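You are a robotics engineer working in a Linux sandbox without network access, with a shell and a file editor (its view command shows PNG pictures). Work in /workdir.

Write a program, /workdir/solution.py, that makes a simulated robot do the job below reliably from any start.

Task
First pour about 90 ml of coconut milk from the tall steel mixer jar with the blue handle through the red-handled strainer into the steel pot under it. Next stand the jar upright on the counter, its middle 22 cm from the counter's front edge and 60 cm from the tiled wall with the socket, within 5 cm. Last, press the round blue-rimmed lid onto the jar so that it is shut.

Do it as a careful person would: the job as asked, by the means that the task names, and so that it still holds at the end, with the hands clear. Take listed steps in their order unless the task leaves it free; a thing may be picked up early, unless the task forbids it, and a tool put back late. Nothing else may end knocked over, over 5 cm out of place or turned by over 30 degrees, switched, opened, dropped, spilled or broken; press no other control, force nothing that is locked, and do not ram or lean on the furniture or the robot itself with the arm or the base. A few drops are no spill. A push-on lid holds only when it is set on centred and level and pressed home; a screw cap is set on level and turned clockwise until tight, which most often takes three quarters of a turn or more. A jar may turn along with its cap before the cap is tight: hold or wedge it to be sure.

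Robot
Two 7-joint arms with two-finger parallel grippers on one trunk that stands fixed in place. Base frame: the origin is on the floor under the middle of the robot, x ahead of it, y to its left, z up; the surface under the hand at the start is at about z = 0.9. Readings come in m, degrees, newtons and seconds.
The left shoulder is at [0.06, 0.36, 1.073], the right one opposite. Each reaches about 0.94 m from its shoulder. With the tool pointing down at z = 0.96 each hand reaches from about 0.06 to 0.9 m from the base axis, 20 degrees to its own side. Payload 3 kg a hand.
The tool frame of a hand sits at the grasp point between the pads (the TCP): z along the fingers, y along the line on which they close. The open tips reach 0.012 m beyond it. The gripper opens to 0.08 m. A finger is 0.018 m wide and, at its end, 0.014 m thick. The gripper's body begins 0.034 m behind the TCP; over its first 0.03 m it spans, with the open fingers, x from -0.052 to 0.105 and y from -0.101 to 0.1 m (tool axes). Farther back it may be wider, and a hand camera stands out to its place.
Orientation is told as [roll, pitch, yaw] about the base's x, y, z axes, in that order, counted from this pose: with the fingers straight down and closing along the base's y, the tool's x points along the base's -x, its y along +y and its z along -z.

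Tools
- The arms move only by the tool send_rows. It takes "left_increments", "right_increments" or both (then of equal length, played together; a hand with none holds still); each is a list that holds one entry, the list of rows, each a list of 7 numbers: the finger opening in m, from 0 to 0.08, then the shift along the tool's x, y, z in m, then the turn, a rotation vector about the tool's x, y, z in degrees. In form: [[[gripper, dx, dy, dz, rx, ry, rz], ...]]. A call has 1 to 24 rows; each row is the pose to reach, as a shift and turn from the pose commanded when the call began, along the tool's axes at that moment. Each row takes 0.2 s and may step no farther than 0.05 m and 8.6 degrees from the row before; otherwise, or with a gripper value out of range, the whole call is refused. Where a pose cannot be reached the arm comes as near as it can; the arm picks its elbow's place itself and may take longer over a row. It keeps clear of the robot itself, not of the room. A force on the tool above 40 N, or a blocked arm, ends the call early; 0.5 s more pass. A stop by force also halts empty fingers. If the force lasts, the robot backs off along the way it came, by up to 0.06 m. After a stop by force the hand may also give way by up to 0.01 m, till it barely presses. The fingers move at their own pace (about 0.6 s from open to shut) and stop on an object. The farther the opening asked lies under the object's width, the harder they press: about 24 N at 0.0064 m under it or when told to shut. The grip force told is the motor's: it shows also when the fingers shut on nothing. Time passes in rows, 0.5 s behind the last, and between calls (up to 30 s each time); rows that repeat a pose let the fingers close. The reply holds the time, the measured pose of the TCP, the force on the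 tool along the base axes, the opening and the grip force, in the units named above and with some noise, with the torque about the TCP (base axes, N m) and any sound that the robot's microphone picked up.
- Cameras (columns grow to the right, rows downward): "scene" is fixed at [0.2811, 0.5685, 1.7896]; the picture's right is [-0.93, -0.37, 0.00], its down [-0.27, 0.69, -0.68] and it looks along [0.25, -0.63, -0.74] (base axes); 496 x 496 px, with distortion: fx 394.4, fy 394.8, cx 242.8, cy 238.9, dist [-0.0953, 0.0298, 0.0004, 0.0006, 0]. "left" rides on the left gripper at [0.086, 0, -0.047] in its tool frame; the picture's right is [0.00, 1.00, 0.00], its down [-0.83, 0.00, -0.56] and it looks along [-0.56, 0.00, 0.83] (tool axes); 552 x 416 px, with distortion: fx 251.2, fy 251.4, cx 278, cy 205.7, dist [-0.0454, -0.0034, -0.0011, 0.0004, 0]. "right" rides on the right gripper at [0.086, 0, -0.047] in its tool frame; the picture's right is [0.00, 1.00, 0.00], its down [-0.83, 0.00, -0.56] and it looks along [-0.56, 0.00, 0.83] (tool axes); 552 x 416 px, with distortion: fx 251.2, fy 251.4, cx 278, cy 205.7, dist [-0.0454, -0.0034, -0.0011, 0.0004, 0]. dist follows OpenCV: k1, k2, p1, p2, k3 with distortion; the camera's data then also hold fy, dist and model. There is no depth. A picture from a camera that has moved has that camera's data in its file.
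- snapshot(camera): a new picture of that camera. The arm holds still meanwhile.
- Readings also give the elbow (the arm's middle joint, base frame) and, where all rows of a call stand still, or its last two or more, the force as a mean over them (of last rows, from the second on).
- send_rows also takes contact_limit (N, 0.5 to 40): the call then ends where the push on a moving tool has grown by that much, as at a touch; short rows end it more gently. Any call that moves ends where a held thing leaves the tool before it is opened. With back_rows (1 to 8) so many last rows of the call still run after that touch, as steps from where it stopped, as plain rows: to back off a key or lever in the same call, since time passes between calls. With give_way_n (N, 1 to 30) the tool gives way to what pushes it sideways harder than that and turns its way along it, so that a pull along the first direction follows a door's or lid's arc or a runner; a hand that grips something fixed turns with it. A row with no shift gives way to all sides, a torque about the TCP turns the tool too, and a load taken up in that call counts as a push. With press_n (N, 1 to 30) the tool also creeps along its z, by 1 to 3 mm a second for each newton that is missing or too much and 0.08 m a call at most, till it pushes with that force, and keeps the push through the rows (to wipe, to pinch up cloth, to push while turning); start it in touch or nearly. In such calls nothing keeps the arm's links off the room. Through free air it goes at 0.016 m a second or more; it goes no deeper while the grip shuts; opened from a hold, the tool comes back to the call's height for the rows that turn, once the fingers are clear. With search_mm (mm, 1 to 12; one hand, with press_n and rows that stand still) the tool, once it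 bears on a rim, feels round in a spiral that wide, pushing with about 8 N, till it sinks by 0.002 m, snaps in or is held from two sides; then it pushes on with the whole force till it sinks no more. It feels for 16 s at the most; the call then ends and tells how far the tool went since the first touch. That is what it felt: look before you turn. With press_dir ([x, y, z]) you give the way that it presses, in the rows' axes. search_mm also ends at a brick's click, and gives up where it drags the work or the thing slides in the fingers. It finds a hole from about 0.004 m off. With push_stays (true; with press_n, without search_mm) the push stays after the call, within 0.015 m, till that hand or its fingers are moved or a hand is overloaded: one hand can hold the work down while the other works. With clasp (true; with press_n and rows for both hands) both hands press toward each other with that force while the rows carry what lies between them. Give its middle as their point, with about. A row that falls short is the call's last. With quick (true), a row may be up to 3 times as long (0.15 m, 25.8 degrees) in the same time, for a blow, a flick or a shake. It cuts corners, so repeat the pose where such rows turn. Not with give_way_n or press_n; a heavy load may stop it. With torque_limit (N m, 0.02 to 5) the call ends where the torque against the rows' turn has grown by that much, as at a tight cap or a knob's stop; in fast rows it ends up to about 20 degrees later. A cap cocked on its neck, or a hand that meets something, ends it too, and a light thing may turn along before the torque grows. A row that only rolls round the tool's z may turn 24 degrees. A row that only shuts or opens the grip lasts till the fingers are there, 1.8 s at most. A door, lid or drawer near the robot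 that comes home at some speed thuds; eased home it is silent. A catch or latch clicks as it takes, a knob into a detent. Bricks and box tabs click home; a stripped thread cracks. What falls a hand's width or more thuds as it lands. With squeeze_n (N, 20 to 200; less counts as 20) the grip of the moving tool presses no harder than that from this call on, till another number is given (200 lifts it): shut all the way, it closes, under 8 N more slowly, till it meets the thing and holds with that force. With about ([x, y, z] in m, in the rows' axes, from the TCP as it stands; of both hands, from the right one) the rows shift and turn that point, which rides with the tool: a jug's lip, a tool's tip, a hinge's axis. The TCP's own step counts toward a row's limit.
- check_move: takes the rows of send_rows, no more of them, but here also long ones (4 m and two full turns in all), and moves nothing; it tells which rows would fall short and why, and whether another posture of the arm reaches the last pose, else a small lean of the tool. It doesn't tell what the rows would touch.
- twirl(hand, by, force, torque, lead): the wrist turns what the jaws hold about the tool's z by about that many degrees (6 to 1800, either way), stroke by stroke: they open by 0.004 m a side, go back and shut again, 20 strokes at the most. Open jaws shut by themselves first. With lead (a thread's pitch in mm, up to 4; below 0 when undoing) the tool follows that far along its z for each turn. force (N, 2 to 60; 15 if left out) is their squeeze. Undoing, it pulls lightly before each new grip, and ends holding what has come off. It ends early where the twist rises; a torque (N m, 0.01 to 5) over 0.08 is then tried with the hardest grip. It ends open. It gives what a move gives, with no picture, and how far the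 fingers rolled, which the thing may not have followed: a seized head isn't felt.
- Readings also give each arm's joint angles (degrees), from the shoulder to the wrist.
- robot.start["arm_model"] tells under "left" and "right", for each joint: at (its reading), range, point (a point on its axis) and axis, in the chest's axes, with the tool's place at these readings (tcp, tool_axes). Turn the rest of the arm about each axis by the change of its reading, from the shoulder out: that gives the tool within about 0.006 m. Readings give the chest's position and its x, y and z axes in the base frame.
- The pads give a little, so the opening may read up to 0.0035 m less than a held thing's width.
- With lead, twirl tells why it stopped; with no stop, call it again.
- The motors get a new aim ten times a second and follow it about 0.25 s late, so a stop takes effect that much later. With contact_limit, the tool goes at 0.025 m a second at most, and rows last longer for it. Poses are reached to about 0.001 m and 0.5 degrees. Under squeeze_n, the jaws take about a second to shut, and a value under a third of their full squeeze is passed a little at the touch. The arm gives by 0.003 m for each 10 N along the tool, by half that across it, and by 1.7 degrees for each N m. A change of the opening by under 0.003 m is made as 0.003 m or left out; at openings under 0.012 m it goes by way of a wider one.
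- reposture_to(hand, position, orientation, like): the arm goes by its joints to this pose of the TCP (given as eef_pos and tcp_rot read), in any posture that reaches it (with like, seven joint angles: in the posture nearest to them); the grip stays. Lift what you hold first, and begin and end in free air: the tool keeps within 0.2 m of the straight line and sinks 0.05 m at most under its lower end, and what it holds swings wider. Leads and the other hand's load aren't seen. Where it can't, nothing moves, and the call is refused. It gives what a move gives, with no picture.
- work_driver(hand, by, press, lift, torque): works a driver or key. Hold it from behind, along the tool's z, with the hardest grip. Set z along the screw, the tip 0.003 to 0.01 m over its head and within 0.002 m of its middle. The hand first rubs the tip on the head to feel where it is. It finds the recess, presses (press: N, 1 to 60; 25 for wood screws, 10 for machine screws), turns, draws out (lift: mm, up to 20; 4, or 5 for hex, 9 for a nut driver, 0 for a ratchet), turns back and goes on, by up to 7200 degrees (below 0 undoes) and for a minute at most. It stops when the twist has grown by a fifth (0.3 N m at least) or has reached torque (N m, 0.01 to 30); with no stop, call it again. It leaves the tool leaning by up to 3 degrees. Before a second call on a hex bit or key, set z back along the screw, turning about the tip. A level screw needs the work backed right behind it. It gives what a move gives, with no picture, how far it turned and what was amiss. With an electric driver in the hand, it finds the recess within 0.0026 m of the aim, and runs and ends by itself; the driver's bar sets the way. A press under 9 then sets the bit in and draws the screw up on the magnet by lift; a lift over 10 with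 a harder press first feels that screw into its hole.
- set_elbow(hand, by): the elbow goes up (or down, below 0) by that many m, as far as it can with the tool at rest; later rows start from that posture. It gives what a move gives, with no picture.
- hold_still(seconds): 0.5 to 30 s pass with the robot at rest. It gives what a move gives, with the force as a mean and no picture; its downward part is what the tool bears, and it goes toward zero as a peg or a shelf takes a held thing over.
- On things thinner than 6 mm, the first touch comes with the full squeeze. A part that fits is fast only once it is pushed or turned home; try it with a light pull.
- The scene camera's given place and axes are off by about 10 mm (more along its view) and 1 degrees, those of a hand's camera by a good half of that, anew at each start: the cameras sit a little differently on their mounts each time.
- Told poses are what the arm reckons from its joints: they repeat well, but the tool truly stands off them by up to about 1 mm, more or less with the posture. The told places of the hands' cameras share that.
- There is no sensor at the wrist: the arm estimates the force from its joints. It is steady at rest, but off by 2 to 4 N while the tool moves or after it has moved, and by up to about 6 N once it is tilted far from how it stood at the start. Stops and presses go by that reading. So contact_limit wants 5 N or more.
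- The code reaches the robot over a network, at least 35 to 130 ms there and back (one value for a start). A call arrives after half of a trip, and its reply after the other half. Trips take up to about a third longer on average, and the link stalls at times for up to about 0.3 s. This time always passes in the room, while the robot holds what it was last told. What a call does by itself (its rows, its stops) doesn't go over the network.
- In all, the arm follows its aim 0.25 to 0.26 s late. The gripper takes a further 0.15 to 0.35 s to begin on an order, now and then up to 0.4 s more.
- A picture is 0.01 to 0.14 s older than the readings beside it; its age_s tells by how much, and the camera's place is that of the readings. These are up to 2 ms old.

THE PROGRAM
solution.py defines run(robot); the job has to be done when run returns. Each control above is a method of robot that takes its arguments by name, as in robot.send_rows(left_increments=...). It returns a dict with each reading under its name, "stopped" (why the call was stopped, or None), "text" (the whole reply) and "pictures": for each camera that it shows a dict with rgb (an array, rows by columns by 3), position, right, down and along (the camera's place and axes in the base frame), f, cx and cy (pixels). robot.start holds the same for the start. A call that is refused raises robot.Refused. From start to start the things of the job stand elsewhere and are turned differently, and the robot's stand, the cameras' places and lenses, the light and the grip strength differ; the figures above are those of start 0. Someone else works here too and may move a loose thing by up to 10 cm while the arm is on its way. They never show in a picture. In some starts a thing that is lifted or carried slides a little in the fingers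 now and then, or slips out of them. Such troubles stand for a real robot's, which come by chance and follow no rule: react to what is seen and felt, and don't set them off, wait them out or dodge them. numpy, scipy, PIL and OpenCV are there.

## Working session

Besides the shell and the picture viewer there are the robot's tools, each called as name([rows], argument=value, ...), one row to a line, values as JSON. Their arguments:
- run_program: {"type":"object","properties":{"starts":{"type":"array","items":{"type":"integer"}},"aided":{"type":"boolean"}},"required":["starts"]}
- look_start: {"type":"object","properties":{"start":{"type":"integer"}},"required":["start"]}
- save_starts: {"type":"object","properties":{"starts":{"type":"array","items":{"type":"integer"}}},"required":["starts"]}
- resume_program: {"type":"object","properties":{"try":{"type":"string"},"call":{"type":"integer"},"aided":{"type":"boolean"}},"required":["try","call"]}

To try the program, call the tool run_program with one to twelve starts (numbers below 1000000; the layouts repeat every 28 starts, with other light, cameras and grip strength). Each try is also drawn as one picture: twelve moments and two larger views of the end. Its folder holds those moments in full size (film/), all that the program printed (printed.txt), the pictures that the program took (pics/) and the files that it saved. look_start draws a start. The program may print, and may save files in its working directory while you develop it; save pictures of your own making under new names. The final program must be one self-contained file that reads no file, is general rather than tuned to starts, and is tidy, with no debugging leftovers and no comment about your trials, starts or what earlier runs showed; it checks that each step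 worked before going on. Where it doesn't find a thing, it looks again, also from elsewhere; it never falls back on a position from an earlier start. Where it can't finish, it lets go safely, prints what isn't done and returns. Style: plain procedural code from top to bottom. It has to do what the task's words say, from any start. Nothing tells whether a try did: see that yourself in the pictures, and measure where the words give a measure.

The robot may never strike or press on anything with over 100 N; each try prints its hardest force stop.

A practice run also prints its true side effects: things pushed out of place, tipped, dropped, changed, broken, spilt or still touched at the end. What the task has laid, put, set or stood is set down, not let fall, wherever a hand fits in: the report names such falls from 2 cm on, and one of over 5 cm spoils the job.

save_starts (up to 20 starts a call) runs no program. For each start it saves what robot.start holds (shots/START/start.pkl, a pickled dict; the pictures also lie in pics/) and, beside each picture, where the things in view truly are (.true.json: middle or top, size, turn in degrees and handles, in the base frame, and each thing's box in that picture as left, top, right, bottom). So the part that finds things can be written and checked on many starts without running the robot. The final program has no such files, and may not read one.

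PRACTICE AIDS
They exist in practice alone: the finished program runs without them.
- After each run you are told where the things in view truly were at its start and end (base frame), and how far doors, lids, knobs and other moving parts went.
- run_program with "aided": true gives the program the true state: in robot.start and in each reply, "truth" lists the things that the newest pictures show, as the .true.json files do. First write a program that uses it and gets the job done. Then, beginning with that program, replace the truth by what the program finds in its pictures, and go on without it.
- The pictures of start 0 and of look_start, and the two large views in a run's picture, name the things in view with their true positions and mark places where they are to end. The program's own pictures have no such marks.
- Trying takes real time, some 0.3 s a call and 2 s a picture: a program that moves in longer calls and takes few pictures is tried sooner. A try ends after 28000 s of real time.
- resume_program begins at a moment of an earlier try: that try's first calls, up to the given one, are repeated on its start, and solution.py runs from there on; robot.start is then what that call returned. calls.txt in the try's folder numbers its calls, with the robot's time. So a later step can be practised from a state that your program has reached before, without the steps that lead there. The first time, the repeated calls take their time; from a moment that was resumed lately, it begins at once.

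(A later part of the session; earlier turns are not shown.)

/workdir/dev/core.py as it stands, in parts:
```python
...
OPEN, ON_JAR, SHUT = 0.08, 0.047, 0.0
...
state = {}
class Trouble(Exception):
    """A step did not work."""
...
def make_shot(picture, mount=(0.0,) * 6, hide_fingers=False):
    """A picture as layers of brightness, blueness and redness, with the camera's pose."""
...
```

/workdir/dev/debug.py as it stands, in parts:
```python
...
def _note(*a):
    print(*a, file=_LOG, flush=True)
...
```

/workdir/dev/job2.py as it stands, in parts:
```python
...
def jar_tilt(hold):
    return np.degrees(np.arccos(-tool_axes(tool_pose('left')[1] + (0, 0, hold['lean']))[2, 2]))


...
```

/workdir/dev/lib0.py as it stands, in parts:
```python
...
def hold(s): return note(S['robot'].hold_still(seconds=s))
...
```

```bash
cd /workdir && cat dev/core.py
```

```text
"""Strain coconut milk from the mixer jar into the pot, stand the jar on the counter and shut it.

The right hand only measures the wall and then keeps out of the way. The left hand does the work.
Lengths are in m, angles in degrees, volumes in ml, forces in N. A tool attitude is (yaw, pitch, roll).
"""
import itertools

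import cv2
import numpy as np
from scipy import ndimage
from scipy.optimize import least_squares
from scipy.spatial.transform import Rotation

# The job.
POUR_ML = 90.0
FROM_EDGE, FROM_WALL = 0.22, 0.60
HANDLE_TURNED, HANDLE_AT_GOAL = -110.0, 40.0

# The robot.
UP = np.array([0.0, 0.0, 1.0])
TCP = np.zeros(3)
HAND_CAMERA = np.array([0.086, 0.0, -0.047])
LEFT_SHOULDER = np.array([0.06, 0.36, 1.073])
FINGERS_DOWN = np.diag([-1.0, 1.0, -1.0])
OPEN, ON_JAR, SHUT = 0.08, 0.047, 0.0
HAND_CLEAR = np.array([0.45, 0.3, 1.35])
MOST_ROWS = 24
EDGE_NOISE = 0.0004

# The things. Heights count from the counter.
COUNTER = 0.9
RIM_RADIUS, RIM_BEAD, RIM_HEIGHT = 0.0729, 0.0015, 0.2135
JAR_FLOOR, JAR_HEIGHT, FLOOR_RADIUS, JAR_TAPER = 0.0453, 0.215, 0.0577, 0.082
JAR_WEIGHT, MILK_HEAD = 6.5, 0.6
HANDLE_HEIGHT = 0.198
GRIP_RADIUS, GRIP_HEIGHT = 0.096, 0.183
SAFE_SLIDE, MOST_SLIDE = 0.008, 0.021
STRIPE_RADIUS, STRIPE_TOP, HANDLE_HALF_WIDTH = 0.1113, 0.186, 0.017
LIP, FOOT = (-0.073, JAR_HEIGHT), (0.0, 0.0)
POT_RADIUS, POT_HEIGHT = 0.1, 0.1
LID_RADIUS, LID_INNER_RADIUS, LID_RING_HEIGHT = 0.078, 0.061, 0.012
KNOB_HEIGHT, LID_SEAT = 0.044, 0.207
LID_ATTITUDE = np.array([-45.0, 0.0, 0.0])
CLEAR_HEIGHT = 0.3

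state = {}


class Trouble(Exception):
    """A step did not work."""


class Slipped(Trouble):
    """What the hand carried is no longer in it."""


# ---------------------------------------------------------------- moving

def heading(degrees):
    angle = np.radians(degrees)
    return np.stack([np.cos(angle), np.sin(angle), np.zeros_like(angle)], -1)


def at_height(place, height):
    return np.array([place[0], place[1], COUNTER + height])


def bearing_of(direction):
    return np.degrees(np.arctan2(direction[1], direction[0]))


def gap(a, b):
    return np.hypot(a[0] - b[0], a[1] - b[1])


def tool_axes(attitude):
    return Rotation.from_euler('ZYX', attitude, degrees=True).as_matrix() @ FINGERS_DOWN


def tool_pose(hand):
    """The TCP and the attitude, with the yaw in the range that the wrist can turn through."""
    roll, pitch, yaw = state['reading'][hand + '_tcp_rot']
    if hand == 'left' and yaw > 90:
        yaw -= 360
    return np.array(state['reading'][hand + '_eef_pos']), np.array([yaw, pitch, roll])


def send(robot, hand, rows, **options):
    state['reading'] = robot.send_rows(**{hand + '_increments': [rows]}, **options)
    return state['reading']


def rest(robot, seconds=0.5):
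    state['reading'] = robot.hold_still(seconds=seconds)
    return state['reading']


def set_fingers(robot, opening):
    state['opening']['left'] = opening
    return send(robot, 'left', [[opening, 0, 0, 0, 0, 0, 0]] * 5)['left_opening']


def glide(robot, hand, target, attitude, point=TCP, step=0.04, turn=7.0, **options):
    """Bring a point that rides with the tool straight to target. Tells why the way was cut short, if it was."""
    for _ in range(6):
        position, first = tool_pose(hand)
        back = tool_axes(first).T
        start = position + back.T @ point
        swing = np.linalg.norm(attitude - first)
        way = np.linalg.norm(target - start) + np.radians(swing) * np.linalg.norm(point)
        count = int(np.ceil(max(way / step, swing / turn, 1)))
        rows = []
        for share in np.arange(1, count + 1)[:MOST_ROWS] / count:
            axes = tool_axes(first + share * (attitude - first))
            shift = back @ (start + share * (target - start) - axes @ point - position)
            rotation = Rotation.from_matrix(back @ axes).as_rotvec(degrees=True)
            rows.append([state['opening'][hand], *shift.tolist(), *rotation.tolist()])
        stopped = send(robot, hand, rows, **options)['stopped']
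        if stopped:
            return stopped
        if count <= MOST_ROWS:
            break
    position, now = tool_pose(hand)
    if np.linalg.norm(position + tool_axes(now) @ point - target) > 0.015 or np.abs(now - attitude).max() > 5:
        return 'the pose is out of reach'
    return None


def move(robot, hand, target, attitude, **options):
    problem = glide(robot, hand, np.array(target, float), np.array(attitude, float), **options)
    if problem:
        raise Trouble(problem)


def clear_hand(robot):
    """Open the left fingers and take the hand straight up, above the jar."""
    set_fingers(robot, OPEN)
    position, attitude = tool_pose('left')
    glide(robot, 'left', at_height(position, max(position[2] - COUNTER, CLEAR_HEIGHT)), attitude, step=0.02)


def unwind_arm(robot):
    """Go back to the first posture if the moves so far have wound the left shoulder far round towards its stop."""
    if abs(state['reading']['left_joint angles'][0]) > 70:
        glide(robot, 'left', HAND_CLEAR, np.zeros(3))
        state['reading'] = robot.reposture_to(hand='left', position=HAND_CLEAR.tolist(), orientation=[0, 0, 0],
                                              like=robot.start['left_joint angles'])


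# ---------------------------------------------------------------- pictures

def make_shot(picture, mount=(0.0,) * 6, hide_fingers=False):
    """A picture as layers of brightness, blueness and redness, with the camera's pose."""
    rgb = cv2.GaussianBlur(np.asarray(picture['rgb'], np.float32), (0, 0), 0.7) + 8
    rgb /= np.median(rgb / rgb.mean(2, keepdims=True), axis=(0, 1))
    if hide_fingers:
        rows, columns = np.indices(rgb.shape[:2])
        rgb[(rows > picture['cy'] + 65) & (np.abs(columns - picture['cx']) > 70)] = np.nan
    red, green, blue = np.moveaxis(rgb, 2, 0)
    total = red + green + blue
    return {'lens': picture, 'mount': mount, 'place': np.array(picture['position'], float),
            'axes': np.array([picture['right'], picture['down'], picture['along']], float).T,
            'light': np.log(total), 'blue': (2 * blue - red - green) / total, 'red': 2 * (red - green) / total}


def snap(robot, hand, hide_fingers=True):
    picture = robot.snapshot(camera=hand)['pictures'][hand]
    return make_shot(picture, state['mount'][hand], hide_fingers and state['opening'][hand] == OPEN)


def look(robot, hand, eye, attitude):
    """A picture from that place of the camera, or from as near to it as the arm gets."""
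    glide(robot, hand, np.array(eye, float), np.array(attitude, float), HAND_CAMERA)
    if state['reading']['stopped']:
        raise Trouble(state['reading']['stopped'])
    rest(robot)
    return snap(robot, hand)


def camera_pose(shot):
    """The camera's place and axes, corrected by how it sits on its mount (shift and rotation vector)."""
    shift, turn = shot['mount'][:3], Rotation.from_rotvec(shot['mount'][3:])
    return shot['place'] + shot['axes'] @ shift, shot['axes'] @ turn.as_matrix()


def sample(shot, layer, points):
    """The layer's values where the points of the room show in the picture; NaN where they don't."""
    place, axes = camera_pose(shot)
    x, y, depth = np.moveaxis((points - place) @ axes, -1, 0)
    x, y = x / np.maximum(depth, 1e-3), y / np.maximum(depth, 1e-3)
    lens = shot['lens']
    k1, k2, p1, p2, k3 = lens['dist']
    r2 = x * x + y * y
    bend = 1 + r2 * (k1 + r2 * (k2 + r2 * k3))
    column = lens['cx'] + lens['f'] * (x * bend + 2 * p1 * x * y + p2 * (r2 + 2 * x * x))
    row = lens['cy'] + lens['fy'] * (y * bend + 2 * p2 * x * y + p1 * (r2 + 2 * y * y))
    return ndimage.map_coordinates(shot[layer], [row, np.where(r2 < 2.6, column, -9)], order=1, cval=np.nan)


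def ring_candidates(shot, layer, height, edges, least):
    """Centres of level rings at that height, best first.

    An edge is (radius, sign): 1 if the layer falls outwards there, -1 if it rises."""
    step = 0.002
    grid = np.stack(np.meshgrid(np.arange(0.1, 1.2, step), np.arange(-0.6, 0.8, step), [COUNTER + height],
                                indexing='ij'), -1)[:, :, 0]
    slope = np.nan_to_num(np.gradient(ndimage.gaussian_filter(sample(shot, layer, grid), 1.0)))
    slope /= np.hypot(*slope) + 0.03
    offset = np.mgrid[-56:57, -56:57] * step
    distance = np.hypot(*offset) + 1e-9
    weight = 0
    for radius, sign in edges:
        band = np.exp(-0.5 * ((distance - radius) / 0.0025) ** 2)
        weight = weight - sign * band / band.sum() / len(edges)
    score = sum(cv2.filter2D(along, -1, weight * part / distance, borderType=cv2.BORDER_CONSTANT)
                for along, part in zip(slope, offset))
    peaks = np.nonzero((score == ndimage.maximum_filter(score, 21)) & (score > least))
    return grid[peaks][np.argsort(-score[peaks])]


def edge_rays(shot, layer, centre, radius, width, sign=1):
    """Camera rays to the steepest edge found within width of a level ring."""
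    outwards = heading(np.arange(0.0, 360.0, 2.0))
    radii, step = np.linspace(radius - width, radius + width, 61, retstep=True)
    values = sample(shot, layer, centre + radii[:, None] * outwards[:, None])
    fall = -sign * ndimage.gaussian_filter1d(np.exp(values), 0.0005 / step, axis=1, order=1, mode='nearest')
    fall[np.isnan(fall).any(1)] = 0
    best = np.clip(fall.argmax(1), 1, len(radii) - 2)
    before, peak, after = (fall[np.arange(len(fall)), best + k] for k in (-1, 0, 1))
    found = radii[best] + step * 0.5 * (before - after) / np.minimum(before - 2 * peak + after, -1e-9)
    clear = (peak > before) & (peak > after) & (peak > 0.25 * np.median(peak))
    place, axes = camera_pose(shot)
    return ((centre + found[:, None] * outwards - place) @ axes)[clear]


def ring_misses(shot, rays, centre, radius, bead=0.0):
    """By how much each ray misses the outline of a level ring that is rolled to a bead."""
    place, axes = camera_pose(shot)
    rays = rays @ axes.T
    slant = rays[:, :2] / rays[:, 2:]
    offset = place[:2] + slant * (centre[2] - place[2]) - centre[:2]
    distance = np.hypot(*offset.T)
    return distance - radius - bead * np.hypot(1, (slant * offset).sum(1) / distance)


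def robust_fit(misses, guess, noise=EDGE_NOISE):
    return least_squares(misses, guess, loss='cauchy', f_scale=noise, x_scale=0.001)


def fit_rim(shot, rim):
    """The centre of the jar's rim from one picture, and how many points of its outline fit."""
    for width in (0.012, 0.006, 0.003):
        rays = edge_rays(shot, 'light', rim, RIM_RADIUS + RIM_BEAD, width)
        if len(rays) < 30:
            return rim, 0
        fit = robust_fit(lambda guess: ring_misses(shot, rays, guess, RIM_RADIUS, RIM_BEAD), rim)
        rim = fit.x
    return rim, np.sum(np.abs(fit.fun) < EDGE_NOISE)


def handle_bearing(shots, layer, centre, inner, outer):
    """The direction in which a coloured level handle stands out from centre, and how clearly it shows."""
    angles = np.arange(0.0, 360.0, 0.5)
    points = centre + np.linspace(inner, outer, 8)[:, None, None] * heading(angles)
    colour = np.nan_to_num(np.fmin.reduce([sample(shot, layer, points) for shot in shots])).mean(0)
    broad = ndimage.uniform_filter1d(colour, 10, mode='wrap')
    best = ndimage.uniform_filter1d(colour, 36, mode='wrap').argmax()
    near = np.arange(best - 40, best + 41)
    weight = np.clip(2 * colour[near % len(angles)] / (broad.max() + 1e-9) - 0.5, 1e-9, 1)
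    return np.average(near, weights=weight) * 0.5, broad.max()


# ---------------------------------------------------------------- finding things

def spot_jar(shot):
    return [centre for centre in ring_candidates(shot, 'light', RIM_HEIGHT, [(RIM_RADIUS + RIM_BEAD, 1)], 0.4)
            if handle_bearing([shot], 'blue', at_height(centre, HANDLE_HEIGHT), 0.09, 0.115)[1] > 0.3]


def spot_pot(shot):
    return [centre for centre in ring_candidates(shot, 'light', POT_HEIGHT, [(POT_RADIUS, 1)], 0.4)
            if handle_bearing([shot], 'red', centre + 0.01 * UP, 0.14, 0.18)[1] > 0.5]


def spot_lid(shot):
    """The lid may lie on the counter or on the jar."""
    return [centre for base in (0.0, LID_SEAT) for centre in
            ring_candidates(shot, 'blue', base + LID_RING_HEIGHT, [(LID_RADIUS, 1), (LID_INNER_RADIUS, -1)], 0.26)]


def straight_edge(shot, origin, outwards, reach, half_length):
    """A straight border of the dark counter, sought outwards from origin: a point on it, its normal, its contrast."""
    along = np.linspace(-half_length, half_length, 80)

    def light(point, angle, offsets):
        line = point + along[:, None] * heading(angle + 90)
        return sample(shot, 'light', line + offsets[:, None, None] * heading(angle))

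    offsets, angles = np.arange(0.0, reach, 0.002), outwards + np.arange(-8.0, 8.1, 1.0)
    strips = np.array([light(origin, angle, offsets) for angle in angles])
    contrast = np.clip(np.nan_to_num(strips[:, 6:] - strips[:, :-6]), -0.9, 0.9).mean(2)
    which, where = np.unravel_index(contrast.argmax(), contrast.shape)
    point, angle = origin + offsets[where + 3] * heading(angles[which]), angles[which]
    offsets = np.arange(-0.016, 0.016, 0.0005)
    rise = np.nan_to_num(ndimage.gaussian_filter1d(light(point, angle, offsets), 3, axis=0, order=1, mode='nearest'))
    found, weight = offsets[rise.argmax(0)], rise.max(0) > 0.5 * np.median(rise.max(0))
    shift, slope = robust_fit(lambda line: weight * (line[0] + line[1] * along - found), np.zeros(2), 0.001).x
    return point + shift * heading(angle), heading(angle - np.degrees(slope)), contrast.max()
```

```bash
cd /workdir && cat dev/job.py
```

```text
def find(robot, spot, name, hint=None):
    """Look for a thing from one lookout after the other, and confirm it with a second look from above it."""
    lookouts = [((0.33, 0.10, 1.42), (0, 15, -5)), ((0.45, 0.20, 1.42), (-15, 0, 0)),
                ((0.35, -0.05, 1.42), (0, 20, 0)), ((0.40, 0.35, 1.42), (0, 20, 0)), ((0.45, 0.05, 1.44), (-90, 20, 0))]
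    candidates = [] if hint is None else [hint]
    asides = itertools.cycle((0.0, 0.1, 0.05))
    while candidates or lookouts:
        if not candidates:
            candidates = spot(look(robot, 'left', *lookouts.pop(0)))[:3]
            continue
        guess = candidates.pop(0)
        back = np.clip(gap(guess, LEFT_SHOULDER) - 0.47, 0.03, 0.4)
        yaw = np.clip(bearing_of(guess - LEFT_SHOULDER), -45, 30)
        eye = at_height(guess - back * heading(yaw) + next(asides) * heading(yaw + 90), 0.45)
        for centre in spot(look(robot, 'left', eye, (yaw, 22 - 80 * back, 0))):
            if gap(centre, guess) < (0.12 if guess is hint else 0.025):
                return centre
    raise Trouble('the %s is nowhere to be seen' % name)


def park_by_wall(robot):
    """Measure the wall with the right camera and leave that arm there, under the wall cupboard."""
    move(robot, 'right', (0.42, tool_pose('right')[0][1], 1.19), (0, 0, 0))
    for y in (-0.27, -0.36, -0.42):
        shot = look(robot, 'right', (0.33, y, 1.24), (0, 12, -22))
        foot, normal, contrast = straight_edge(shot, np.array([0.45, -0.45, COUNTER]), -90, 0.5, 0.15)
        if contrast > 0.45:
            break
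    else:
        raise Trouble('the tiled wall is nowhere to be seen')
    shot = look(robot, 'right', (0.30, foot[1] + 0.22, 1.22), (0, 12, -8))
    closer = straight_edge(shot, foot - 0.06 * normal - (0.07, 0, 0), -90, 0.12, 0.1)
    move(robot, 'right', (0.32, foot[1] + 0.2, 1.13), (0, 0, 0))
    return closer[:2] if closer[2] > 0.45 else (foot, normal)


def find_goal(robot, wall):
    """The place on the counter at the asked distances from the front edge and the wall."""
    for y in (0.45, 0.55, 0.3):
        shot = look(robot, 'left', (0.36, y, 1.38), (0, 18, 5))
        edge, normal, contrast = straight_edge(shot, np.array([0.45, y + 0.13, COUNTER]), 180, 0.4, 0.14)
        if contrast > 0.45:
            normals = np.array([normal[:2], wall[1][:2]])
            return at_height(np.linalg.solve(normals, [normal @ edge - FROM_EDGE, wall[1] @ wall[0] - FROM_WALL]), 0)
    raise Trouble("the counter's front edge is nowhere to be seen")


# ---------------------------------------------------------------- the jar

def inner_radius(height):
    return FLOOR_RADIUS + JAR_TAPER * (height - JAR_FLOOR)


def milk_level(shots, rims):
    """The height of the milk, from how its outline shifts against the rim between the pictures."""
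    heights = np.arange(JAR_FLOOR - 0.002, 0.14, 0.001)
    outwards = heading(np.arange(0.0, 360.0, 4.0))
    contrast = 0
    for shot, rim in zip(shots, rims):
        centres = rim + (heights - RIM_HEIGHT)[:, None, None] * UP
        inside, outside = (sample(shot, 'light', centres + (inner_radius(heights)[:, None, None] + by) * outwards)
                           for by in (-0.0012, 0.0012))
        contrast = contrast + np.clip(np.nan_to_num(outside - inside), -0.1, 0.1).mean(1)
    height = heights[contrast.argmax()]
    guess = np.array([height, inner_radius(height), 0.0, 0.0])

    def centre(shot, rim, values):
        return rim + (values[0] - RIM_HEIGHT) * UP + shot['axes'][:, :2] @ values[2:]

    def misses(values):
        return np.concatenate([ring_misses(shot, rays, centre(shot, rim, values), values[1])
                               for shot, rim, rays in zip(shots, rims, edges)])

    for width in (0.004, 0.0025, 0.002):
        edges = [edge_rays(shot, 'light', centre(shot, rim, guess), guess[1], width, -1)
                 for shot, rim in zip(shots, rims)]
        guess = robust_fit(misses, guess, 0.0003).x
    return guess[0]


def fit_mount(shots, values, widths):
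    """Fit the rim's x and y and the camera's mount to the pictures. Gives these values and each picture's misses."""
    def misses(guess):
        return [ring_misses(dict(shot, mount=guess[2:]), rays, at_height(guess, RIM_HEIGHT), RIM_RADIUS, RIM_BEAD)
                for shot, rays in zip(shots, edges)]

    for width in widths:
        rim = at_height(values, RIM_HEIGHT)
        edges = [edge_rays(dict(shot, mount=values[2:]), 'light', rim, RIM_RADIUS + RIM_BEAD, width) for shot in shots]
        values = robust_fit(lambda guess: np.concatenate([*misses(guess), 0.05 * guess[2:]]), values, width / 6).x
    return values, misses(values)


def measure_jar(shots, rim):
    """The rim's place, the handle's bearing and the milk's level from four pictures. None if they don't agree.

    The coarse fit leaves out each picture in turn, so that a false edge in one of them can't lead it astray."""
    guess = np.r_[rim[:2], state['mount']['left']]
    coarse = [fit_mount(three, guess, (0.024, 0.016, 0.008, 0.004))[0] for three in itertools.combinations(shots, 3)]
    values, misses = max((fit_mount(shots, values, (0.004, 0.003)) for values in coarse),
                         key=lambda fit: np.sum(np.abs(np.concatenate(fit[1])) < 0.0003))
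    rim, shots = at_height(values, RIM_HEIGHT), [dict(shot, mount=values[2:]) for shot in shots]
    bearing, clearness = handle_bearing(shots, 'blue', at_height(rim, HANDLE_HEIGHT), 0.09, 0.115)
    fitting = min(np.sum(np.abs(miss) < 0.001) for miss in misses)
    if fitting < 45 or clearness < 0.25 or np.abs(values[2:5]).max() > 0.02:
        return None
    state['mount']['left'] = values[2:]
    return {'rim': rim, 'bearing': bearing, 'level': milk_level(shots, [fit_rim(shot, rim)[0] for shot in shots])}


def locate_jar(robot, hint=None):
    """Find the jar and look into it from four sides, with the wrist on the side of the shoulder."""
    for _ in range(4):
        unwind_arm(robot)
        hint = find(robot, spot_jar, 'jar', hint)
        home = bearing_of(LEFT_SHOULDER - hint) % 360 - 360
        move(robot, 'left', at_height(hint, 0.4) + 0.1 * heading(home), (home + 70, 24, 0), point=HAND_CAMERA)
        shots = []
        for yaw, side in ((home + 70, -1), (home + 70, 1), (home - 10, 1), (home - 10, -1)):
            eye = at_height(hint, 0.335) + 0.055 * side * heading(yaw + 90) - 0.01 * heading(yaw)
            shots.append(look(robot, 'left', eye, (yaw, 24, 0)))
        jar = measure_jar(shots, hint)
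        if jar:
            return jar
    raise Trouble('the jar could not be measured')


def read_stripe(robot, side):
    """The lean of the grey stripe on the held handle, and the place of its upper end, in the tool's y-z plane."""
    shot = dict(snap(robot, 'left', hide_fingers=False), **state['camera on tool'])
    across, down = np.arange(-0.02, 0.06, 0.00025), np.arange(-0.025, 0.14, 0.0005)
    grid = np.stack(np.meshgrid([HANDLE_HALF_WIDTH], side * across, down, indexing='ij'), -1)[0]
    blue = np.nan_to_num(sample(shot, 'blue', grid))
    stripe = np.minimum(np.roll(blue, 22, 0), np.roll(blue, -22, 0)) - blue
    labels, count = ndimage.label(stripe > 0.2)
    if count == 0:
        return None
    weight = stripe * (labels == np.bincount(labels[labels > 0]).argmax())
    rows = np.flatnonzero(weight.any(0))
    if len(rows) < 100:
        return None
    middle = rows[6:-30]
    line = np.polyfit(down[middle], across @ weight[:, middle] / weight[:, middle].sum(0), 1)
    return np.degrees(np.arctan(line[0])), np.array([np.polyval(line, down[rows[0]]), down[rows[0]]])


def jar_point(hold, radial, height):
    """A point of the held jar in the tool's frame; radial counts towards the handle."""
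    cos, sin = np.cos(np.radians(hold['lean'])), np.sin(np.radians(hold['lean']))
    y, z = hold['stripe'] + np.array([[cos, sin], [-sin, cos]]) @ (radial - STRIPE_RADIUS, STRIPE_TOP - height)
    return np.array([0.0, hold['side'] * y, z])


def check_hold(robot, hold):
    """Bring hold up to date with how the jar sits in the fingers now."""
    if state['reading']['left_opening'] < 0.052 or 'left the tool' in str(state['reading']['stopped']):
        raise Slipped('the jar has left the fingers')
    seen = read_stripe(robot, hold['side'])
    if seen:
        hold['lean'], hold['stripe'] = seen[0] - hold['upright'], seen[1]


def slide(hold):
    """How far the jar has slid out of the fingers."""
    return hold['stripe'][1] + STRIPE_TOP - GRIP_HEIGHT


def carry(robot, hold, point, target, bearing, tilt, step=0.025, turn=4.0, **options):
    """Bring a point of the held jar to target, the handle's side towards bearing and the jar tilted away from it."""
    attitude = np.array([bearing - 90 * hold['side'], 0, hold['side'] * (tilt - hold['lean'])])
    problem = glide(robot, 'left', target, attitude, jar_point(hold, *point), step, turn, **options)
    check_hold(robot, hold)
    return problem


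def take_jar(robot, jar):
    """Grip the jar from above, one finger inside the rim and one behind the handle, and lift it a little.

    Where the wrist can't turn far enough for the handle, the fingers swap sides. None if the jar wasn't got."""
    bearing = (jar['bearing'] + 155) % 360 - 155
    side = 1 if bearing < 150 else -1
    bearing -= 360 * (side < 0)
    attitude = np.array([bearing - 90 * side, 0, 0])
    grip = at_height(jar['rim'], GRIP_HEIGHT) + GRIP_RADIUS * heading(bearing)
    clear_hand(robot)
    glide(robot, 'left', grip + 0.1 * UP, attitude)
    rest(robot)
    rim, fitting = fit_rim(snap(robot, 'left'), jar['rim'])
    if fitting < 45 or gap(rim, jar['rim']) > 0.005:
        return None
    if (glide(robot, 'left', grip + 0.05 * UP, attitude, step=0.02)
            or glide(robot, 'left', grip, attitude, step=0.01, contact_limit=10)):
        return None
    rest(robot)
    seen = read_stripe(robot, side)
    if not seen or gap(seen[1], (STRIPE_RADIUS - GRIP_RADIUS, GRIP_HEIGHT - STRIPE_TOP)) > 0.008:
        return None
    lean = -side * tool_pose('left')[1][2]
    hold = {'side': side, 'bearing': bearing, 'upright': seen[0] - lean, 'lean': lean, 'stripe': seen[1]}
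    if not 0.052 < set_fingers(robot, ON_JAR) < 0.063:
        return None
    carry(robot, hold, FOOT, at_height(jar['rim'], 0.03), bearing, 0, step=0.005)
    return hold


def lower_jar(robot, hold, place, bearing):
    carry(robot, hold, FOOT, at_height(place, 0.02), bearing, 0, step=0.015)
    carry(robot, hold, FOOT, at_height(place, -0.008), bearing, 0, step=0.003, contact_limit=9)


def put_jar(robot, hold, place, bearing):
    """Bring the held jar over place and set it down upright."""
    problem = carry(robot, hold, FOOT, at_height(place, 0.12), bearing, 0)
    if problem:
        raise Trouble(problem)
    lower_jar(robot, hold, place, bearing)
```

```bash
cd /workdir && cat dev/x8.py; echo ------; cat dev/p1.py; echo -----; cat dev/debug.py
```

```text
def pour(robot, hold, pot, full):
    """Carry the jar to the pot, pour, and bring it back out. False if the pour wasn't completed."""
    onset = tilt_that_keeps(full)
    steep = min(onset - 7, 70)
    sag = JAR_HEIGHT * np.cos(np.radians(steep + 4))

    def stations(centre):
        bearing = bearing_of(centre - LEFT_SHOULDER)
        way = [(0.36, 0.325, 30), (0.2, 0.17 + sag, steep - 2),
               (0.018, 0.14 + sag, steep), (0.018, 0.11 + sag, onset - 4)]
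        return [(at_height(centre - back * heading(bearing), height), bearing, tilt) for back, height, tilt in way]

    if carry(robot, hold, LIP, *stations(pot)[0]) or slide(hold) > SAFE_SLIDE:
        return False
    strainer_moved(robot, pot)
    rest(robot)
    rings = [ring for ring in ring_candidates(snap(robot, 'left'), 'light', POT_HEIGHT, [(POT_RADIUS, 1)], 0.35)
             if gap(ring, pot) < 0.13]
    if not rings:
        return False
    passed, poured = [], False
    for station in [(p + (-0.18 * (k > 1), 0, 0.04), b, t) for k, (p, b, t) in enumerate(stations(rings[0]))]:
        if carry(robot, hold, LIP, *station) or slide(hold) > MOST_SLIDE:
            break
        passed.append(station)
    else:
        poured = not strainer_moved(robot, pot) and tilt_to(robot, hold, tilt_that_keeps(full - POUR_ML))
        carry(robot, hold, LIP, *passed.pop(), turn=2)
        rest(robot, 2.0)
    for station in reversed(passed):
        carry(robot, hold, LIP, *station)
    return poured


def stand_jar(robot, jar, goal):
    raise Trouble('measurement only')
------
import re,sys,numpy as np
sys.path.insert(0,'/tmp'); from sol import *
TRUE={'044_start20203':91,'044_start20405':87,'044_start20102':84,'044_start20607':69,'046_start20607':77,'046_start20102':66,'046_start17':71,'046_start21':89,'046_start120':85,'046_start20708':86,'046_start21112':82,'046_start21011':85,'046_start20910':86,'046_start111':86}
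vs=np.arange(5,170.); ts=np.array([tilt_that_keeps(v) for v in vs])
for k,true in TRUE.items():
    t=open('runs/%s/log.txt'%k).read()
    L=[float(x) for x in re.findall(r"'level': ([\d.]+)",t)]
    goal,got,brg,up,lean,sy,sz=map(float,re.findall(r"tilt_to \(True, 'goal ([\d.]+) got ([\d.]+)', \{'side': 1, 'bearing': ([-\d.]+), 'upright': ([-\d.]+), 'lean': ([-\d.]+), 'stripe': \[([-\d.]+), ([-\d.]+)",t)[-1])
    pre=t[:t.rindex('tilt_to (True')]
    S=[(int(a),float(b),float(c),float(d),float(e),float(f)) for a,b,c,d,e,f in re.findall(r"(\d+) read_stripe \(([-\d.]+), \[([-\d.]+), ([-\d.]+)\], ([\d.]+), \[[-\d.]+, [-\d.]+, ([-\d.]+)\]",pre)]
    i=max(j for j,s in enumerate(S) if s[4]>0.07); above=S[i-1] if S[i-1][4]>0.07 else None
    F=re.findall(r"at grip \[[-\d.]+, [-\d.]+, ([-\d.]+)\]",pre)
    model=volume_at_level(L[0])-np.interp(got,ts[::-1],vs[::-1])
    hold=S[-1][0]-min(s[0] for s in S[i:] if s[5]>S[-1][5]-0.45)
    print('%-15s true %d model %.0f err %+.0f | L %s | got %.2f up %+.2f above %s lean %.2f z %.0f y %.0f | pre z %.1f roll %.1f F %s hold %ds'%(k,true,model,true-model,' '.join('%.1f'%(1000*l) for l in L),got,up,above and '%+.2f'%(above[1]+above[5]),lean,1000*sz,1000*sy,S[i][3],S[i][5],F[-1:] ,hold))
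-----


# ================================================================ development overlay
import pickle as _pickle
_LOG = open('log.txt', 'w')
def _note(*a):
    print(*a, file=_LOG, flush=True)
def _r(x, n=4):
    if isinstance(x, dict): return {k: _r(v, n) for k, v in x.items()}
    if isinstance(x, (list, tuple)): return [_r(v, n) for v in x]
    if isinstance(x, Rotation): return _r(x.as_rotvec(degrees=True), 1)
    if isinstance(x, (np.ndarray, float, np.floating)): return np.round(x, n).tolist()
    return x
def _wrap(name, show=None):
    inner = globals()[name]
    def outer(*a, **k):
        try:
            out = inner(*a, **k)
        except Exception as e:
            _note('%.0f' % state['reading'].get('t', 0), name, 'RAISED', repr(e)); raise
        if show is not False:
            extra = show(out, *a, **k) if show else _r(out)
            if extra is not ...: _note('%.0f' % state['reading'].get('t', 0), name, extra)
        return out
    globals()[name] = outer
_wrap('send', lambda out, robot, hand, rows, **k: (out['stopped'], out.get('heard'), out[hand + '_eef_pos'], out['left_opening'], list(k)) if out['stopped'] or out.get('heard') or 'press_n' in k else ...)
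_wrap('rest', lambda out, *a: out.get('heard') or ...)
_wrap('glide', lambda out, robot, hand, target, attitude, *a, **k: (out, _r(target), _r(attitude, 1), _r(tool_pose(hand), 3), state['reading'][hand + '_joint angles']) if out == 'the pose is out of reach' else ...)
_wrap('find', lambda out, robot, spot, name, hint=None: (name, _r(out)))
_wrap('measure_jar', lambda out, *a: (_r(out, 5), _r(1000 * state['mount']['left'], 1)))
_wrap('read_stripe', lambda out, *a: out and (round(float(out[0]), 2), _r(1000 * out[1], 1), state['reading']['left_opening'], _r(tool_pose('left')[1], 1)))
_wrap('tilt_to', lambda out, robot, hold, goal: (out, 'goal %.2f got %.2f' % (goal, jar_tilt(hold)), _r(hold, 3), state['reading']['left_joint angles'], 'elbow', state['reading']['left_elbow']))
_wrap('fit_rim', lambda out, shot, centre: (_r(1000 * (out[0] - centre), 1), int(out[1])) if shot['place'][2] > 1.1 and shot['axes'][2, 2] > -0.9 else ...)
for _name in ('park_by_wall', 'find_goal', 'take_jar', 'pour', 'lower_jar', 'strainer_moved', 'fit_lid', 'take_lid', 'held_lid', 'bring_lid', 'seat_lid', 'lifted_load'):
    _wrap(_name)
```

```bash
cd /workdir && ls runs | tail -30; ls runs/046_start20102 runs/046_start20102/pics | head -70; cp solution.py /tmp/sol.py; python dev/p1.py
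```

```text
043_start20304
043_start20405
043_start20506
043_start20607
043_start20708
043_start20809
043_start20910
043_start21011
043_start21112
044_start20102
044_start20203
044_start20405
044_start20607
044_start20910
045_start17
045_start20102
045_start20405
045_start20607
045_start20708
045_start21112
046_start111
046_start120
046_start17
046_start20102
046_start20607
046_start20708
046_start20910
046_start21
046_start21011
046_start21112
runs/046_start20102:
calls.txt
film
film.png
log.txt
pics
printed.txt
solution.py

runs/046_start20102/pics:
000_left.json
000_left.png
000_right.json
000_right.png
000_scene.json
000_scene.png
004_right.json
004_right.png
008_right.json
008_right.png
013_left.json
013_left.png
016_left.json
016_left.png
021_left.json
021_left.png
024_left.json
024_left.png
028_left.json
028_left.png
031_left.json
031_left.png
036_left.json
036_left.png
040_left.json
040_left.png
043_left.json
043_left.png
049_left.json
049_left.png
054_left.json
054_left.png
059_left.json
059_left.png
063_left.json
063_left.png
065_left.json
065_left.png
067_left.json
067_left.png
073_left.json
073_left.png
078_left.json
078_left.png
081_left.json
081_left.png
085_left.json
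085_left.png
088_left.json
088_left.png
093_left.json
093_left.png
097_left.json
097_left.png
103_left.json
103_left.png
107_left.json
107_left.png
112_left.json
112_left.png
044_start20203  true 91 model 94 err -3 | L 58.4 58.5 58.7 58.1 47.2 | got 81.59 up +0.23 above +0.02 lean 0.09 z -1 y 18 | pre z -3.0 roll -0.2 F [] hold 14s
044_start20405  true 87 model 88 err -1 | L 56.9 46.1 | got 82.27 up +0.01 above None lean 3.07 z 1 y 18 | pre z -2.0 roll 0.1 F [] hold 13s
044_start20102  true 84 model 94 err -10 | L 60.0 52.7 | got 80.53 up +0.09 above None lean 3.23 z 3 y 18 | pre z -3.5 roll 0.2 F [] hold 14s
044_start20607  true 69 model 87 err -18 | L 60.2 53.5 | got 80.12 up -0.41 above None lean 2.42 z 1 y 18 | pre z -1.5 roll 0.3 F [] hold 20s
046_start20607  true 77 model 89 err -12 | L 60.4 53.0 | got 80.09 up -0.44 above -0.55 lean 2.48 z -0 y 18 | pre z -2.0 roll -0.1 F ['-1.9'] hold 14s
046_start20102  true 66 model 87 err -21 | L 60.0 60.1 60.2 54.1 | got 80.19 up +0.07 above +0.03 lean 3.59 z 3 y 18 | pre z -2.0 roll -0.3 F ['-0.1'] hold 14s
046_start17     true 71 model 87 err -16 | L 59.8 53.2 | got 80.33 up +0.01 above -0.11 lean -0.27 z 10 y 19 | pre z -4.0 roll 0.2 F ['0.5'] hold 18s
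046_start21     true 89 model 95 err -6 | L 59.8 51.4 | got 80.75 up -0.27 above -0.43 lean 1.35 z -0 y 20 | pre z -2.0 roll 0.1 F ['-0.2'] hold 15s
046_start120    true 85 model 87 err -2 | L 59.8 52.4 | got 80.33 up +0.06 above -0.13 lean 3.53 z -0 y 18 | pre z -3.5 roll 0.0 F ['1.1'] hold 16s
046_start20708  true 86 model 87 err -1 | L 59.3 51.0 | got 80.60 up +0.00 above -0.01 lean 0.40 z -2 y 18 | pre z -4.0 roll 0.3 F ['-0.2'] hold 14s
046_start21112  true 82 model 95 err -13 | L 58.7 50.9 | got 81.47 up +0.08 above -0.06 lean 1.47 z -1 y 18 | pre z -3.5 roll 0.0 F ['1.0'] hold 14s
046_start21011  true 85 model 91 err -6 | L 58.0 48.3 | got 81.70 up +0.01 above -0.03 lean 0.70 z -1 y 20 | pre z -2.5 roll -0.1 F ['1.8'] hold 14s
046_start20910  true 86 model 88 err -2 | L 57.6 57.7 46.8 | got 81.76 up +0.13 above +0.14 lean 3.96 z 3 y 18 | pre z -2.5 roll -0.2 F ['-0.3'] hold 14s
046_start111    true 86 model 88 err -2 | L 57.1 46.4 | got 82.14 up -0.31 above -0.26 lean 3.24 z 0 y 18 | pre z -3.0 roll 0.1 F ['0.7'] hold 14s
```

```bash
cd /workdir && cat runs/046_start20102/log.txt | cut -c1-260; echo; cat runs/044_start20102/log.txt | cut -c1-260; cat shots/0/pics/*scene*.true.json 2>/dev/null | head -c 2500
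```

```text
8 park_by_wall [[0.3753, -0.7017, 0.9], [0.0034, -1.0, 0.0]]
14 find ('jar', [0.392, -0.022, 1.1135])
30 measure_jar ({'rim': [0.39332, -0.02123, 1.1135], 'bearing': 354.21417, 'level': 0.06001}, [2.3, -3.1, 5.6, -2.0, -4.9, 11.0])
39 find_goal [0.4292, -0.1015, 0.9]
46 find ('pot with the strainer', [0.81, 0.16, 1.0])
53 fit_rim ([-0.8, -1.4, -2.3], 65)
above [-0.1, 1.0, -0.3] [-0.23, -0.14, 0.16]
58 read_stripe (-0.05, [15.6, 5.0], 0.0799, [-95.7, 0.0, 0.0])
at grip [1.0, 0.6, 0.5] [-0.09, 0.07, 0.25]
61 read_stripe (-0.01, [15.9, -3.0], 0.0799, [-95.7, -0.1, 0.0])
64 read_stripe (3.67, [18.2, 10.0], 0.0561, [-95.7, 0.0, 0.4])
64 take_jar {'side': 1, 'bearing': -5.7858, 'upright': -0.0114, 'lean': 3.6802, 'stripe': [0.0182, 0.01]}
66 read_stripe (4.41, [18.2, 10.5], 0.0561, [-95.8, 0.0, -3.7])
68 send ("stopped in row 10 (left hand): the force on the tool changed by as much as was asked; the commanded pose now lies on the row's line, as far along as the tool got", None, [0.4881, -0.0309, 1.0973], 0.0564, ['contact_limit'])
68 read_stripe (4.45, [18.2, 10.5], 0.0564, [-95.8, -0.1, -4.8])
68 lower_jar None
76 find ('jar', [0.392, -0.02, 1.1135])
90 measure_jar ({'rim': [0.39281, -0.02054, 1.1135], 'bearing': 354.32987, 'level': 0.06006}, [2.4, -3.0, 5.6, -1.7, -4.7, 10.1])
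104 find ('pot with the strainer', [0.81, 0.162, 1.0])
110 fit_rim ([-0.5, -1.3, -2.1], 62)
above [-0.6, -0.1, 0.5] [0.1, -0.18, 0.19]
115 read_stripe (-0.41, [15.6, 5.0], 0.0799, [-95.7, 0.1, 0.3])
at grip [-1.9, 0.7, 1.0] [0.06, -0.25, 0.14]
118 read_stripe (0.36, [15.8, -3.0], 0.0799, [-95.7, 0.0, -0.4])
122 read_stripe (2.42, [18.3, -3.0], 0.0575, [-95.7, -0.1, 0.0])
122 take_jar {'side': 1, 'bearing': -5.6701, 'upright': -0.0442, 'lean': 2.4657, 'stripe': [0.0183, -0.003]}
124 read_stripe (3.96, [17.9, -2.5], 0.0575, [-95.6, 0.0, -2.9])
127 read_stripe (5.37, [18.1, 10.5], 0.0564, [-104.7, 0.1, 25.9])
127 pour False
134 read_stripe (4.72, [18.6, 14.0], 0.0561, [-49.6, -0.1, -5.6])
136 read_stripe (6.14, [19.1, 17.5], 0.0561, [-50.0, 0.0, -4.5])
139 send ("stopped in row 9 (left hand): the force on the tool changed by as much as was asked; the commanded pose now lies on the row's line, as far along as the tool got", None, [0.4943, -0.0468, 1.1047], 0.0561, ['contact_limit'])
139 read_stripe (6.05, [19.1, 17.5], 0.0561, [-50.0, 0.0, -6.2])
139 lower_jar None
145 find ('jar', [0.42, -0.106, 1.1135])
160 measure_jar ({'rim': [0.42133, -0.1072, 1.1135], 'bearing': 39.53654, 'level': 0.06025}, [2.3, -3.1, 5.4, -0.3, -3.5, 12.3])
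173 find ('pot with the strainer', [0.81, 0.162, 1.0])
179 fit_rim ([-0.6, -0.1, -0.6], 78)
above [0.9, 0.7, 0.2] [-0.14, -0.13, 0.22]
183 read_stripe (0.33, [15.9, 6.5], 0.0799, [-50.3, 0.0, -0.3])
at grip [-0.8, 2.2, -0.1] [-0.3, -0.29, 0.26]
186 read_stripe (0.37, [15.7, -2.0], 0.0799, [-50.3, 0.0, -0.3])
190 read_stripe (2.69, [18.6, -0.5], 0.0571, [-50.4, 0.0, 0.0])
190 take_jar {'side': 1, 'bearing': 39.5365, 'upright': 0.0697, 'lean': 2.6209, 'stripe': [0.0186, -0.0005]}
192 read_stripe (3.8, [18.2, -0.5], 0.0571, [-50.5, 0.1, -2.8])
198 read_stripe (5.47, [17.8, 1.5], 0.0571, [-104.7, 0.0, 26.2])
198 strainer_moved False
201 read_stripe (5.41, [17.8, 1.5], 0.0571, [-104.7, 0.0, 24.9])
204 read_stripe (4.36, [18.0, 2.0], 0.0571, [-104.7, -0.3, 61.0])
206 read_stripe (4.13, [18.1, 2.5], 0.0571, [-104.7, 0.2, 65.0])
207 read_stripe (3.85, [18.2, 2.5], 0.0568, [-104.6, 0.0, 68.3])
207 strainer_moved False
208 read_stripe (3.85, [18.2, 2.5], 0.0568, [-104.6, 0.0, 68.2])
212 read_stripe (3.84, [18.2, 2.5], 0.0568, [-104.6, -0.1, 70.9])
216 read_stripe (3.77, [18.2, 3.0], 0.0568, [-104.5, -0.1, 74.1])
219 read_stripe (3.71, [18.2, 3.0], 0.0568, [-104.4, 0.1, 75.7])
222 read_stripe (3.7, [18.2, 3.0], 0.0568, [-104.4, 0.1, 76.6])
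226 read_stripe (3.68, [18.2, 3.0], 0.0568, [-104.4, 0.1, 76.6])
231 read_stripe (3.66, [18.2, 3.0], 0.0568, [-104.4, 0.1, 76.6])
236 read_stripe (3.66, [18.2, 3.0], 0.0568, [-104.4, 0.1, 76.6])
236 tilt_to (True, 'goal 80.35 got 80.19', {'side': 1, 'bearing': 39.537, 'upright': 0.07, 'lean': 3.592, 'stripe': [0.018, 0.003]}, [-53.4, -12.8, 65.3, 130.0, -14.7, -22.6, -65.8], 'elbow', [0.0978, 0.2859, 1.3888])
237 read_stripe (3.57, [18.2, 3.0], 0.0568, [-105.0, -0.1, 68.9])
241 read_stripe (3.44, [18.3, 3.0], 0.0568, [-104.3, 0.1, 65.7])
243 read_stripe (3.44, [18.3, 3.0], 0.0568, [-104.6, -0.3, 63.5])
246 read_stripe (3.5, [18.1, 3.0], 0.0568, [-104.7, 0.0, 26.7])
246 pour True
254 read_stripe (3.64, [18.3, 5.5], 0.0568, [-50.0, 0.0, -3.6])
256 read_stripe (3.55, [18.4, 5.5], 0.0568, [-50.0, 0.0, -3.6])
258 send ("stopped in row 10 (left hand): the force on the tool changed by as much as was asked; the commanded pose now lies on the row's line, as far along as the tool got", None, [0.4924, -0.0479, 1.0922], 0.0568, ['contact_limit'])
258 read_stripe (3.67, [18.4, 5.5], 0.0568, [-50.0, 0.2, -3.7])
258 lower_jar None
265 find ('jar', [0.42, -0.108, 1.1135])
280 measure_jar ({'rim': [0.42167, -0.10852, 1.1135], 'bearing': 39.62216, 'level': 0.05413}, [2.3, -2.7, 5.6, 0.1, -4.8, 13.2])

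8 park_by_wall [[0.3753, -0.7017, 0.9], [0.0033, -1.0, 0.0]]
15 find ('jar', [0.39, -0.022, 1.1135])
30 measure_jar ({'rim': [0.39345, -0.02138, 1.1135], 'bearing': 354.38459, 'level': 0.06005}, [2.3, -2.9, 5.6, -0.8, -4.4, 10.6])
40 find_goal [0.428, -0.1016, 0.9]
47 find ('pot with the strainer', [0.81, 0.162, 1.0])
54 fit_rim ([-0.9, -1.0, -2.1], 62)
59 read_stripe (-0.11, [15.6, -3.5], 0.0799, [-95.9, -0.3, 0.2])
63 read_stripe (2.21, [18.4, -2.0], 0.0571, [-95.4, 0.2, 0.3])
63 take_jar {'side': 1, 'bearing': -5.6154, 'upright': 0.0861, 'lean': 2.1245, 'stripe': [0.0184, -0.002]}
64 read_stripe (4.1, [17.9, -1.5], 0.0571, [-95.8, -0.1, -2.2])
68 read_stripe (4.36, [17.7, 2.0], 0.0571, [-104.5, 0.1, 25.7])
68 strainer_moved False
71 read_stripe (4.25, [17.8, 2.0], 0.0571, [-105.0, -0.1, 26.0])
74 read_stripe (3.78, [17.9, 2.0], 0.0568, [-104.6, -0.1, 62.4])
76 read_stripe (3.67, [18.0, 2.0], 0.0568, [-104.6, 0.2, 65.7])
78 read_stripe (3.38, [18.1, 2.5], 0.0568, [-104.5, 0.0, 68.3])
78 strainer_moved False
79 read_stripe (3.38, [18.1, 2.5], 0.0568, [-104.4, 0.0, 68.4])
83 read_stripe (3.39, [18.0, 2.5], 0.0568, [-104.4, 0.1, 71.8])
86 read_stripe (3.41, [18.0, 2.5], 0.0568, [-104.5, 0.0, 74.4])
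90 read_stripe (3.35, [18.1, 2.5], 0.0568, [-104.4, 0.0, 76.4])
92 read_stripe (3.34, [18.1, 2.5], 0.0568, [-104.4, 0.1, 76.8])
94 read_stripe (3.35, [18.1, 2.5], 0.0568, [-104.4, 0.1, 76.8])
96 read_stripe (3.32, [18.1, 2.5], 0.0568, [-104.4, -0.2, 77.3])
100 read_stripe (3.33, [18.1, 2.5], 0.0568, [-104.4, -0.2, 77.3])
105 read_stripe (3.32, [18.1, 2.5], 0.0568, [-104.4, -0.2, 77.3])
110 read_stripe (3.32, [18.1, 2.5], 0.0568, [-104.4, -0.2, 77.3])
110 tilt_to (True, 'goal 80.33 got 80.53', {'side': 1, 'bearing': -5.615, 'upright': 0.086, 'lean': 3.234, 'stripe': [0.018, 0.003]}, [-57.7, -14.2, 67.7, 129.7, -19.0, -24.1, -60.5], 'elbow', [0.0991, 0.2791, 1.387])
111 read_stripe (3.19, [18.1, 2.5], 0.0568, [-104.8, 0.3, 69.0])
115 read_stripe (3.12, [18.1, 2.5], 0.0568, [-104.7, -0.2, 66.2])
117 read_stripe (3.12, [18.1, 2.5], 0.0568, [-104.4, 0.0, 63.7])
120 read_stripe (3.18, [17.9, 2.5], 0.0568, [-104.7, 0.0, 27.6])
120 pour True
127 read_stripe (3.35, [18.3, 9.5], 0.0564, [-49.9, -0.2, -3.2])
129 read_stripe (3.29, [18.4, 9.5], 0.0564, [-49.8, 0.1, -3.4])
132 send ("stopped in row 10 (left hand): the force on the tool changed by as much as was asked; the commanded pose now lies on the row's line, as far along as the tool got", None, [0.491, -0.0476, 1.0961], 0.0564, ['contact_limit'])
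132 read_stripe (3.27, [18.5, 9.5], 0.0564, [-49.8, 0.1, -3.4])
132 lower_jar None
138 find ('jar', [0.418, -0.106, 1.1135])
154 measure_jar ({'rim': [0.41939, -0.1073, 1.1135], 'bearing': 39.43212, 'level': 0.05268}, [2.2, -2.6, 5.6, 1.5, -4.4, 11.4])
{"time_s": 0.0, "things": [{"name": "mixer jar", "centre": [0.411, -0.024, 1.008], "size": [0.194, 0.14, 0.215], "yaw": -84.0, "tilt": 0, "foot_top_z": [0.9, 1.115], "handles": [[0.419, -0.11, 1.039]], "box": [246, 217, 298, 317]}, {"name": "steel pot", "centre": [0.813, 0.161, 0.95], "size": [0.2, 0.2, 0.1], "yaw": -90.0, "tilt": 0, "foot_top_z": [0.9, 1.0], "box": [59, 248, 140, 323]}, {"name": "black granite counter", "top": [0.7, 0.1, 0.9], "size": [1.52, 0.9], "yaw": -90.0}, {"name": "square bowl", "centre": [0.641, 0.317, 0.932], "size": [0.135, 0.124, 0.057], "yaw": -79.0, "tilt": 0, "foot_top_z": [0.903, 0.96], "box": [92, 332, 163, 397]}, {"name": "strainer", "centre": [0.747, 0.106, 0.976], "size": [0.345, 0.18, 0.067], "yaw": -139.0, "tilt": 0, "foot_top_z": [0.942, 1.009], "box": [65, 249, 188, 316]}, {"name": "chilli paste bowl", "centre": [0.535, 0.297, 0.918], "size": [0.066, 0.063, 0.031], "yaw": -90.0, "tilt": 0, "foot_top_z": [0.903, 0.934], "box": [160, 363, 192, 393]}, {"name": "steel tumbler", "centre": [0.644, -0.287, 0.953], "size": [0.074, 0.074, 0.105], "yaw": -90.0, "tilt": 0, "foot_top_z": [0.9, 1.005], "box": [223, 187, 245, 214]}, {"name": "square plate", "centre": [0.596, 0.356, 0.908], "size": [0.227, 0.239, 0.017], "yaw": -85.0, "tilt": 0, "foot_top_z": [0.9, 0.917], "box": [70, 347, 206, 462]}, {"name": "coconut pulp", "centre": [0.811, 0.16, 0.967], "corners": [[0.866, 0.18, 0.968], [0.793, 0.216, 0.968], [0.754, 0.161, 0.967], [0.802, 0.1, 0.975]], "top_z": 0.987, "box": [77, 265, 118, 301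]}, {"name": "mixer jar lid", "centre": [0.36, 0.2, 0.925], "size": [0.156, 0.156, 0.05], "yaw": -90.0, "tilt": 0, "foot_top_z": [0.9, 0.95], "box": [230, 341, 298, 408]}, {"name": "mixer speed dial", "centre": [0.824, -0.156, 0.989], "handles": [[0.818, -0.151, 0.99]], "moves": "turns", "axis": [0.77, -0.62, -0.12], "pivot": [0.831, -0.162, 0.988], "now": -0.0, "shut_open": [0.0, 105.0]}, {"name": "mixer coupler", "centre": [0.928, -0.202, 1.084], "moves": "turns", "axis": [0.0, 0.0, 1.0], "pivot": [0.928, -0.202, 1.078], "now": -0.0, "shut_open": [0.0, 360.0]}, {"name": "peeled garlic clove", "centre": [0.53, -0.431, 0.908], "corners": [[0.534, -0.42, 0.907], [0.526, -0.42, 0.907], [0.524, -0.442, 0.909], [0.534, -0.44, 0.907]], "top_z": 0.914}, {"name": "garlic bowl", "centre": [0.52, -0.43, 0.912], "size": [0.08, 0.076, 0.023], "yaw": -90.0, "tilt": 0, "foot_top_z": [0.9, 0.923]}, {"name": "peeled garlic clove", "centre": [0.51, -0.4
```

```bash
cd /workdir && cat > dev/x11.py <<'EOF'


def snap(robot, hand, hide_fingers=True):
    reply = robot.snapshot(camera=hand)
    state['truth'] = reply.get('truth')
    return make_shot(reply['pictures'][hand], state['mount'][hand], hide_fingers and state['opening'][hand] == OPEN)


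_check_hold = check_hold
def check_hold(robot, hold):
    _check_hold(robot, hold)
    truth = state['truth']
    things = truth['things'] if isinstance(truth, dict) and 'things' in truth else truth
    jar = [t for t in things if isinstance(t, dict) and t.get('name') == 'mixer jar']
    import json
    r = state['reading']
    _note('TRUE', json.dumps({'t': r['t'], 'est': float(jar_tilt(hold)), 'lean': float(hold['lean']), 'rot': list(map(float, r['left_tcp_rot'])),
                              'pos': list(map(float, r['left_eef_pos'])), 'q': list(map(float, r['left_joint angles'])), 'jar': jar[0] if jar else None}))


def stand_jar(robot, jar, goal):
    raise Trouble('measurement only')
EOF
sed -i 's/JAR_WEIGHT, MILK_HEAD = 6.5, 0.6/JAR_WEIGHT, MILK_HEAD = 6.5, 0.9/' dev/core.py
cat dev/core.py dev/job.py dev/job2.py dev/x8.py dev/x11.py dev/debug.py > solution.py; python -c "import ast;ast.parse(open('solution.py').read())"; grep -n "truth" dev/*.py | head
```

```text
dev/data.py:8:        s=core.make_shot(c,p,c!='scene'); s['truth']={x['name']:x for x in r.get('truth',[])}; s['r']=r
dev/data.py:9:        for k,v in s['truth'].items(): tr.setdefault(k,v)
dev/lib0.py:11:    S['log'] = []; S['truth'] = {}
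dev/lib0.py:16:    for t in r.get('truth', []): S['truth'][t['name']] = t
dev/lib0.py:17:    extra = {k: v for k, v in r.items() if not k.startswith(('left_', 'right_', 'chest')) and 'joints allow' not in k and k not in ('taken', 't', 'stopped', 'text', 'truth', 'pictures', 'arm_model')}
dev/lib0.py:59:    return S['truth'].get(name)
dev/lib0.py:85:    if t is None: print(tag, 'no truth'); return
dev/truth.py:2:def truth(s):
dev/x11.py:5:    state['truth'] = reply.get('truth')
dev/x11.py:12:    truth = state['truth']
```

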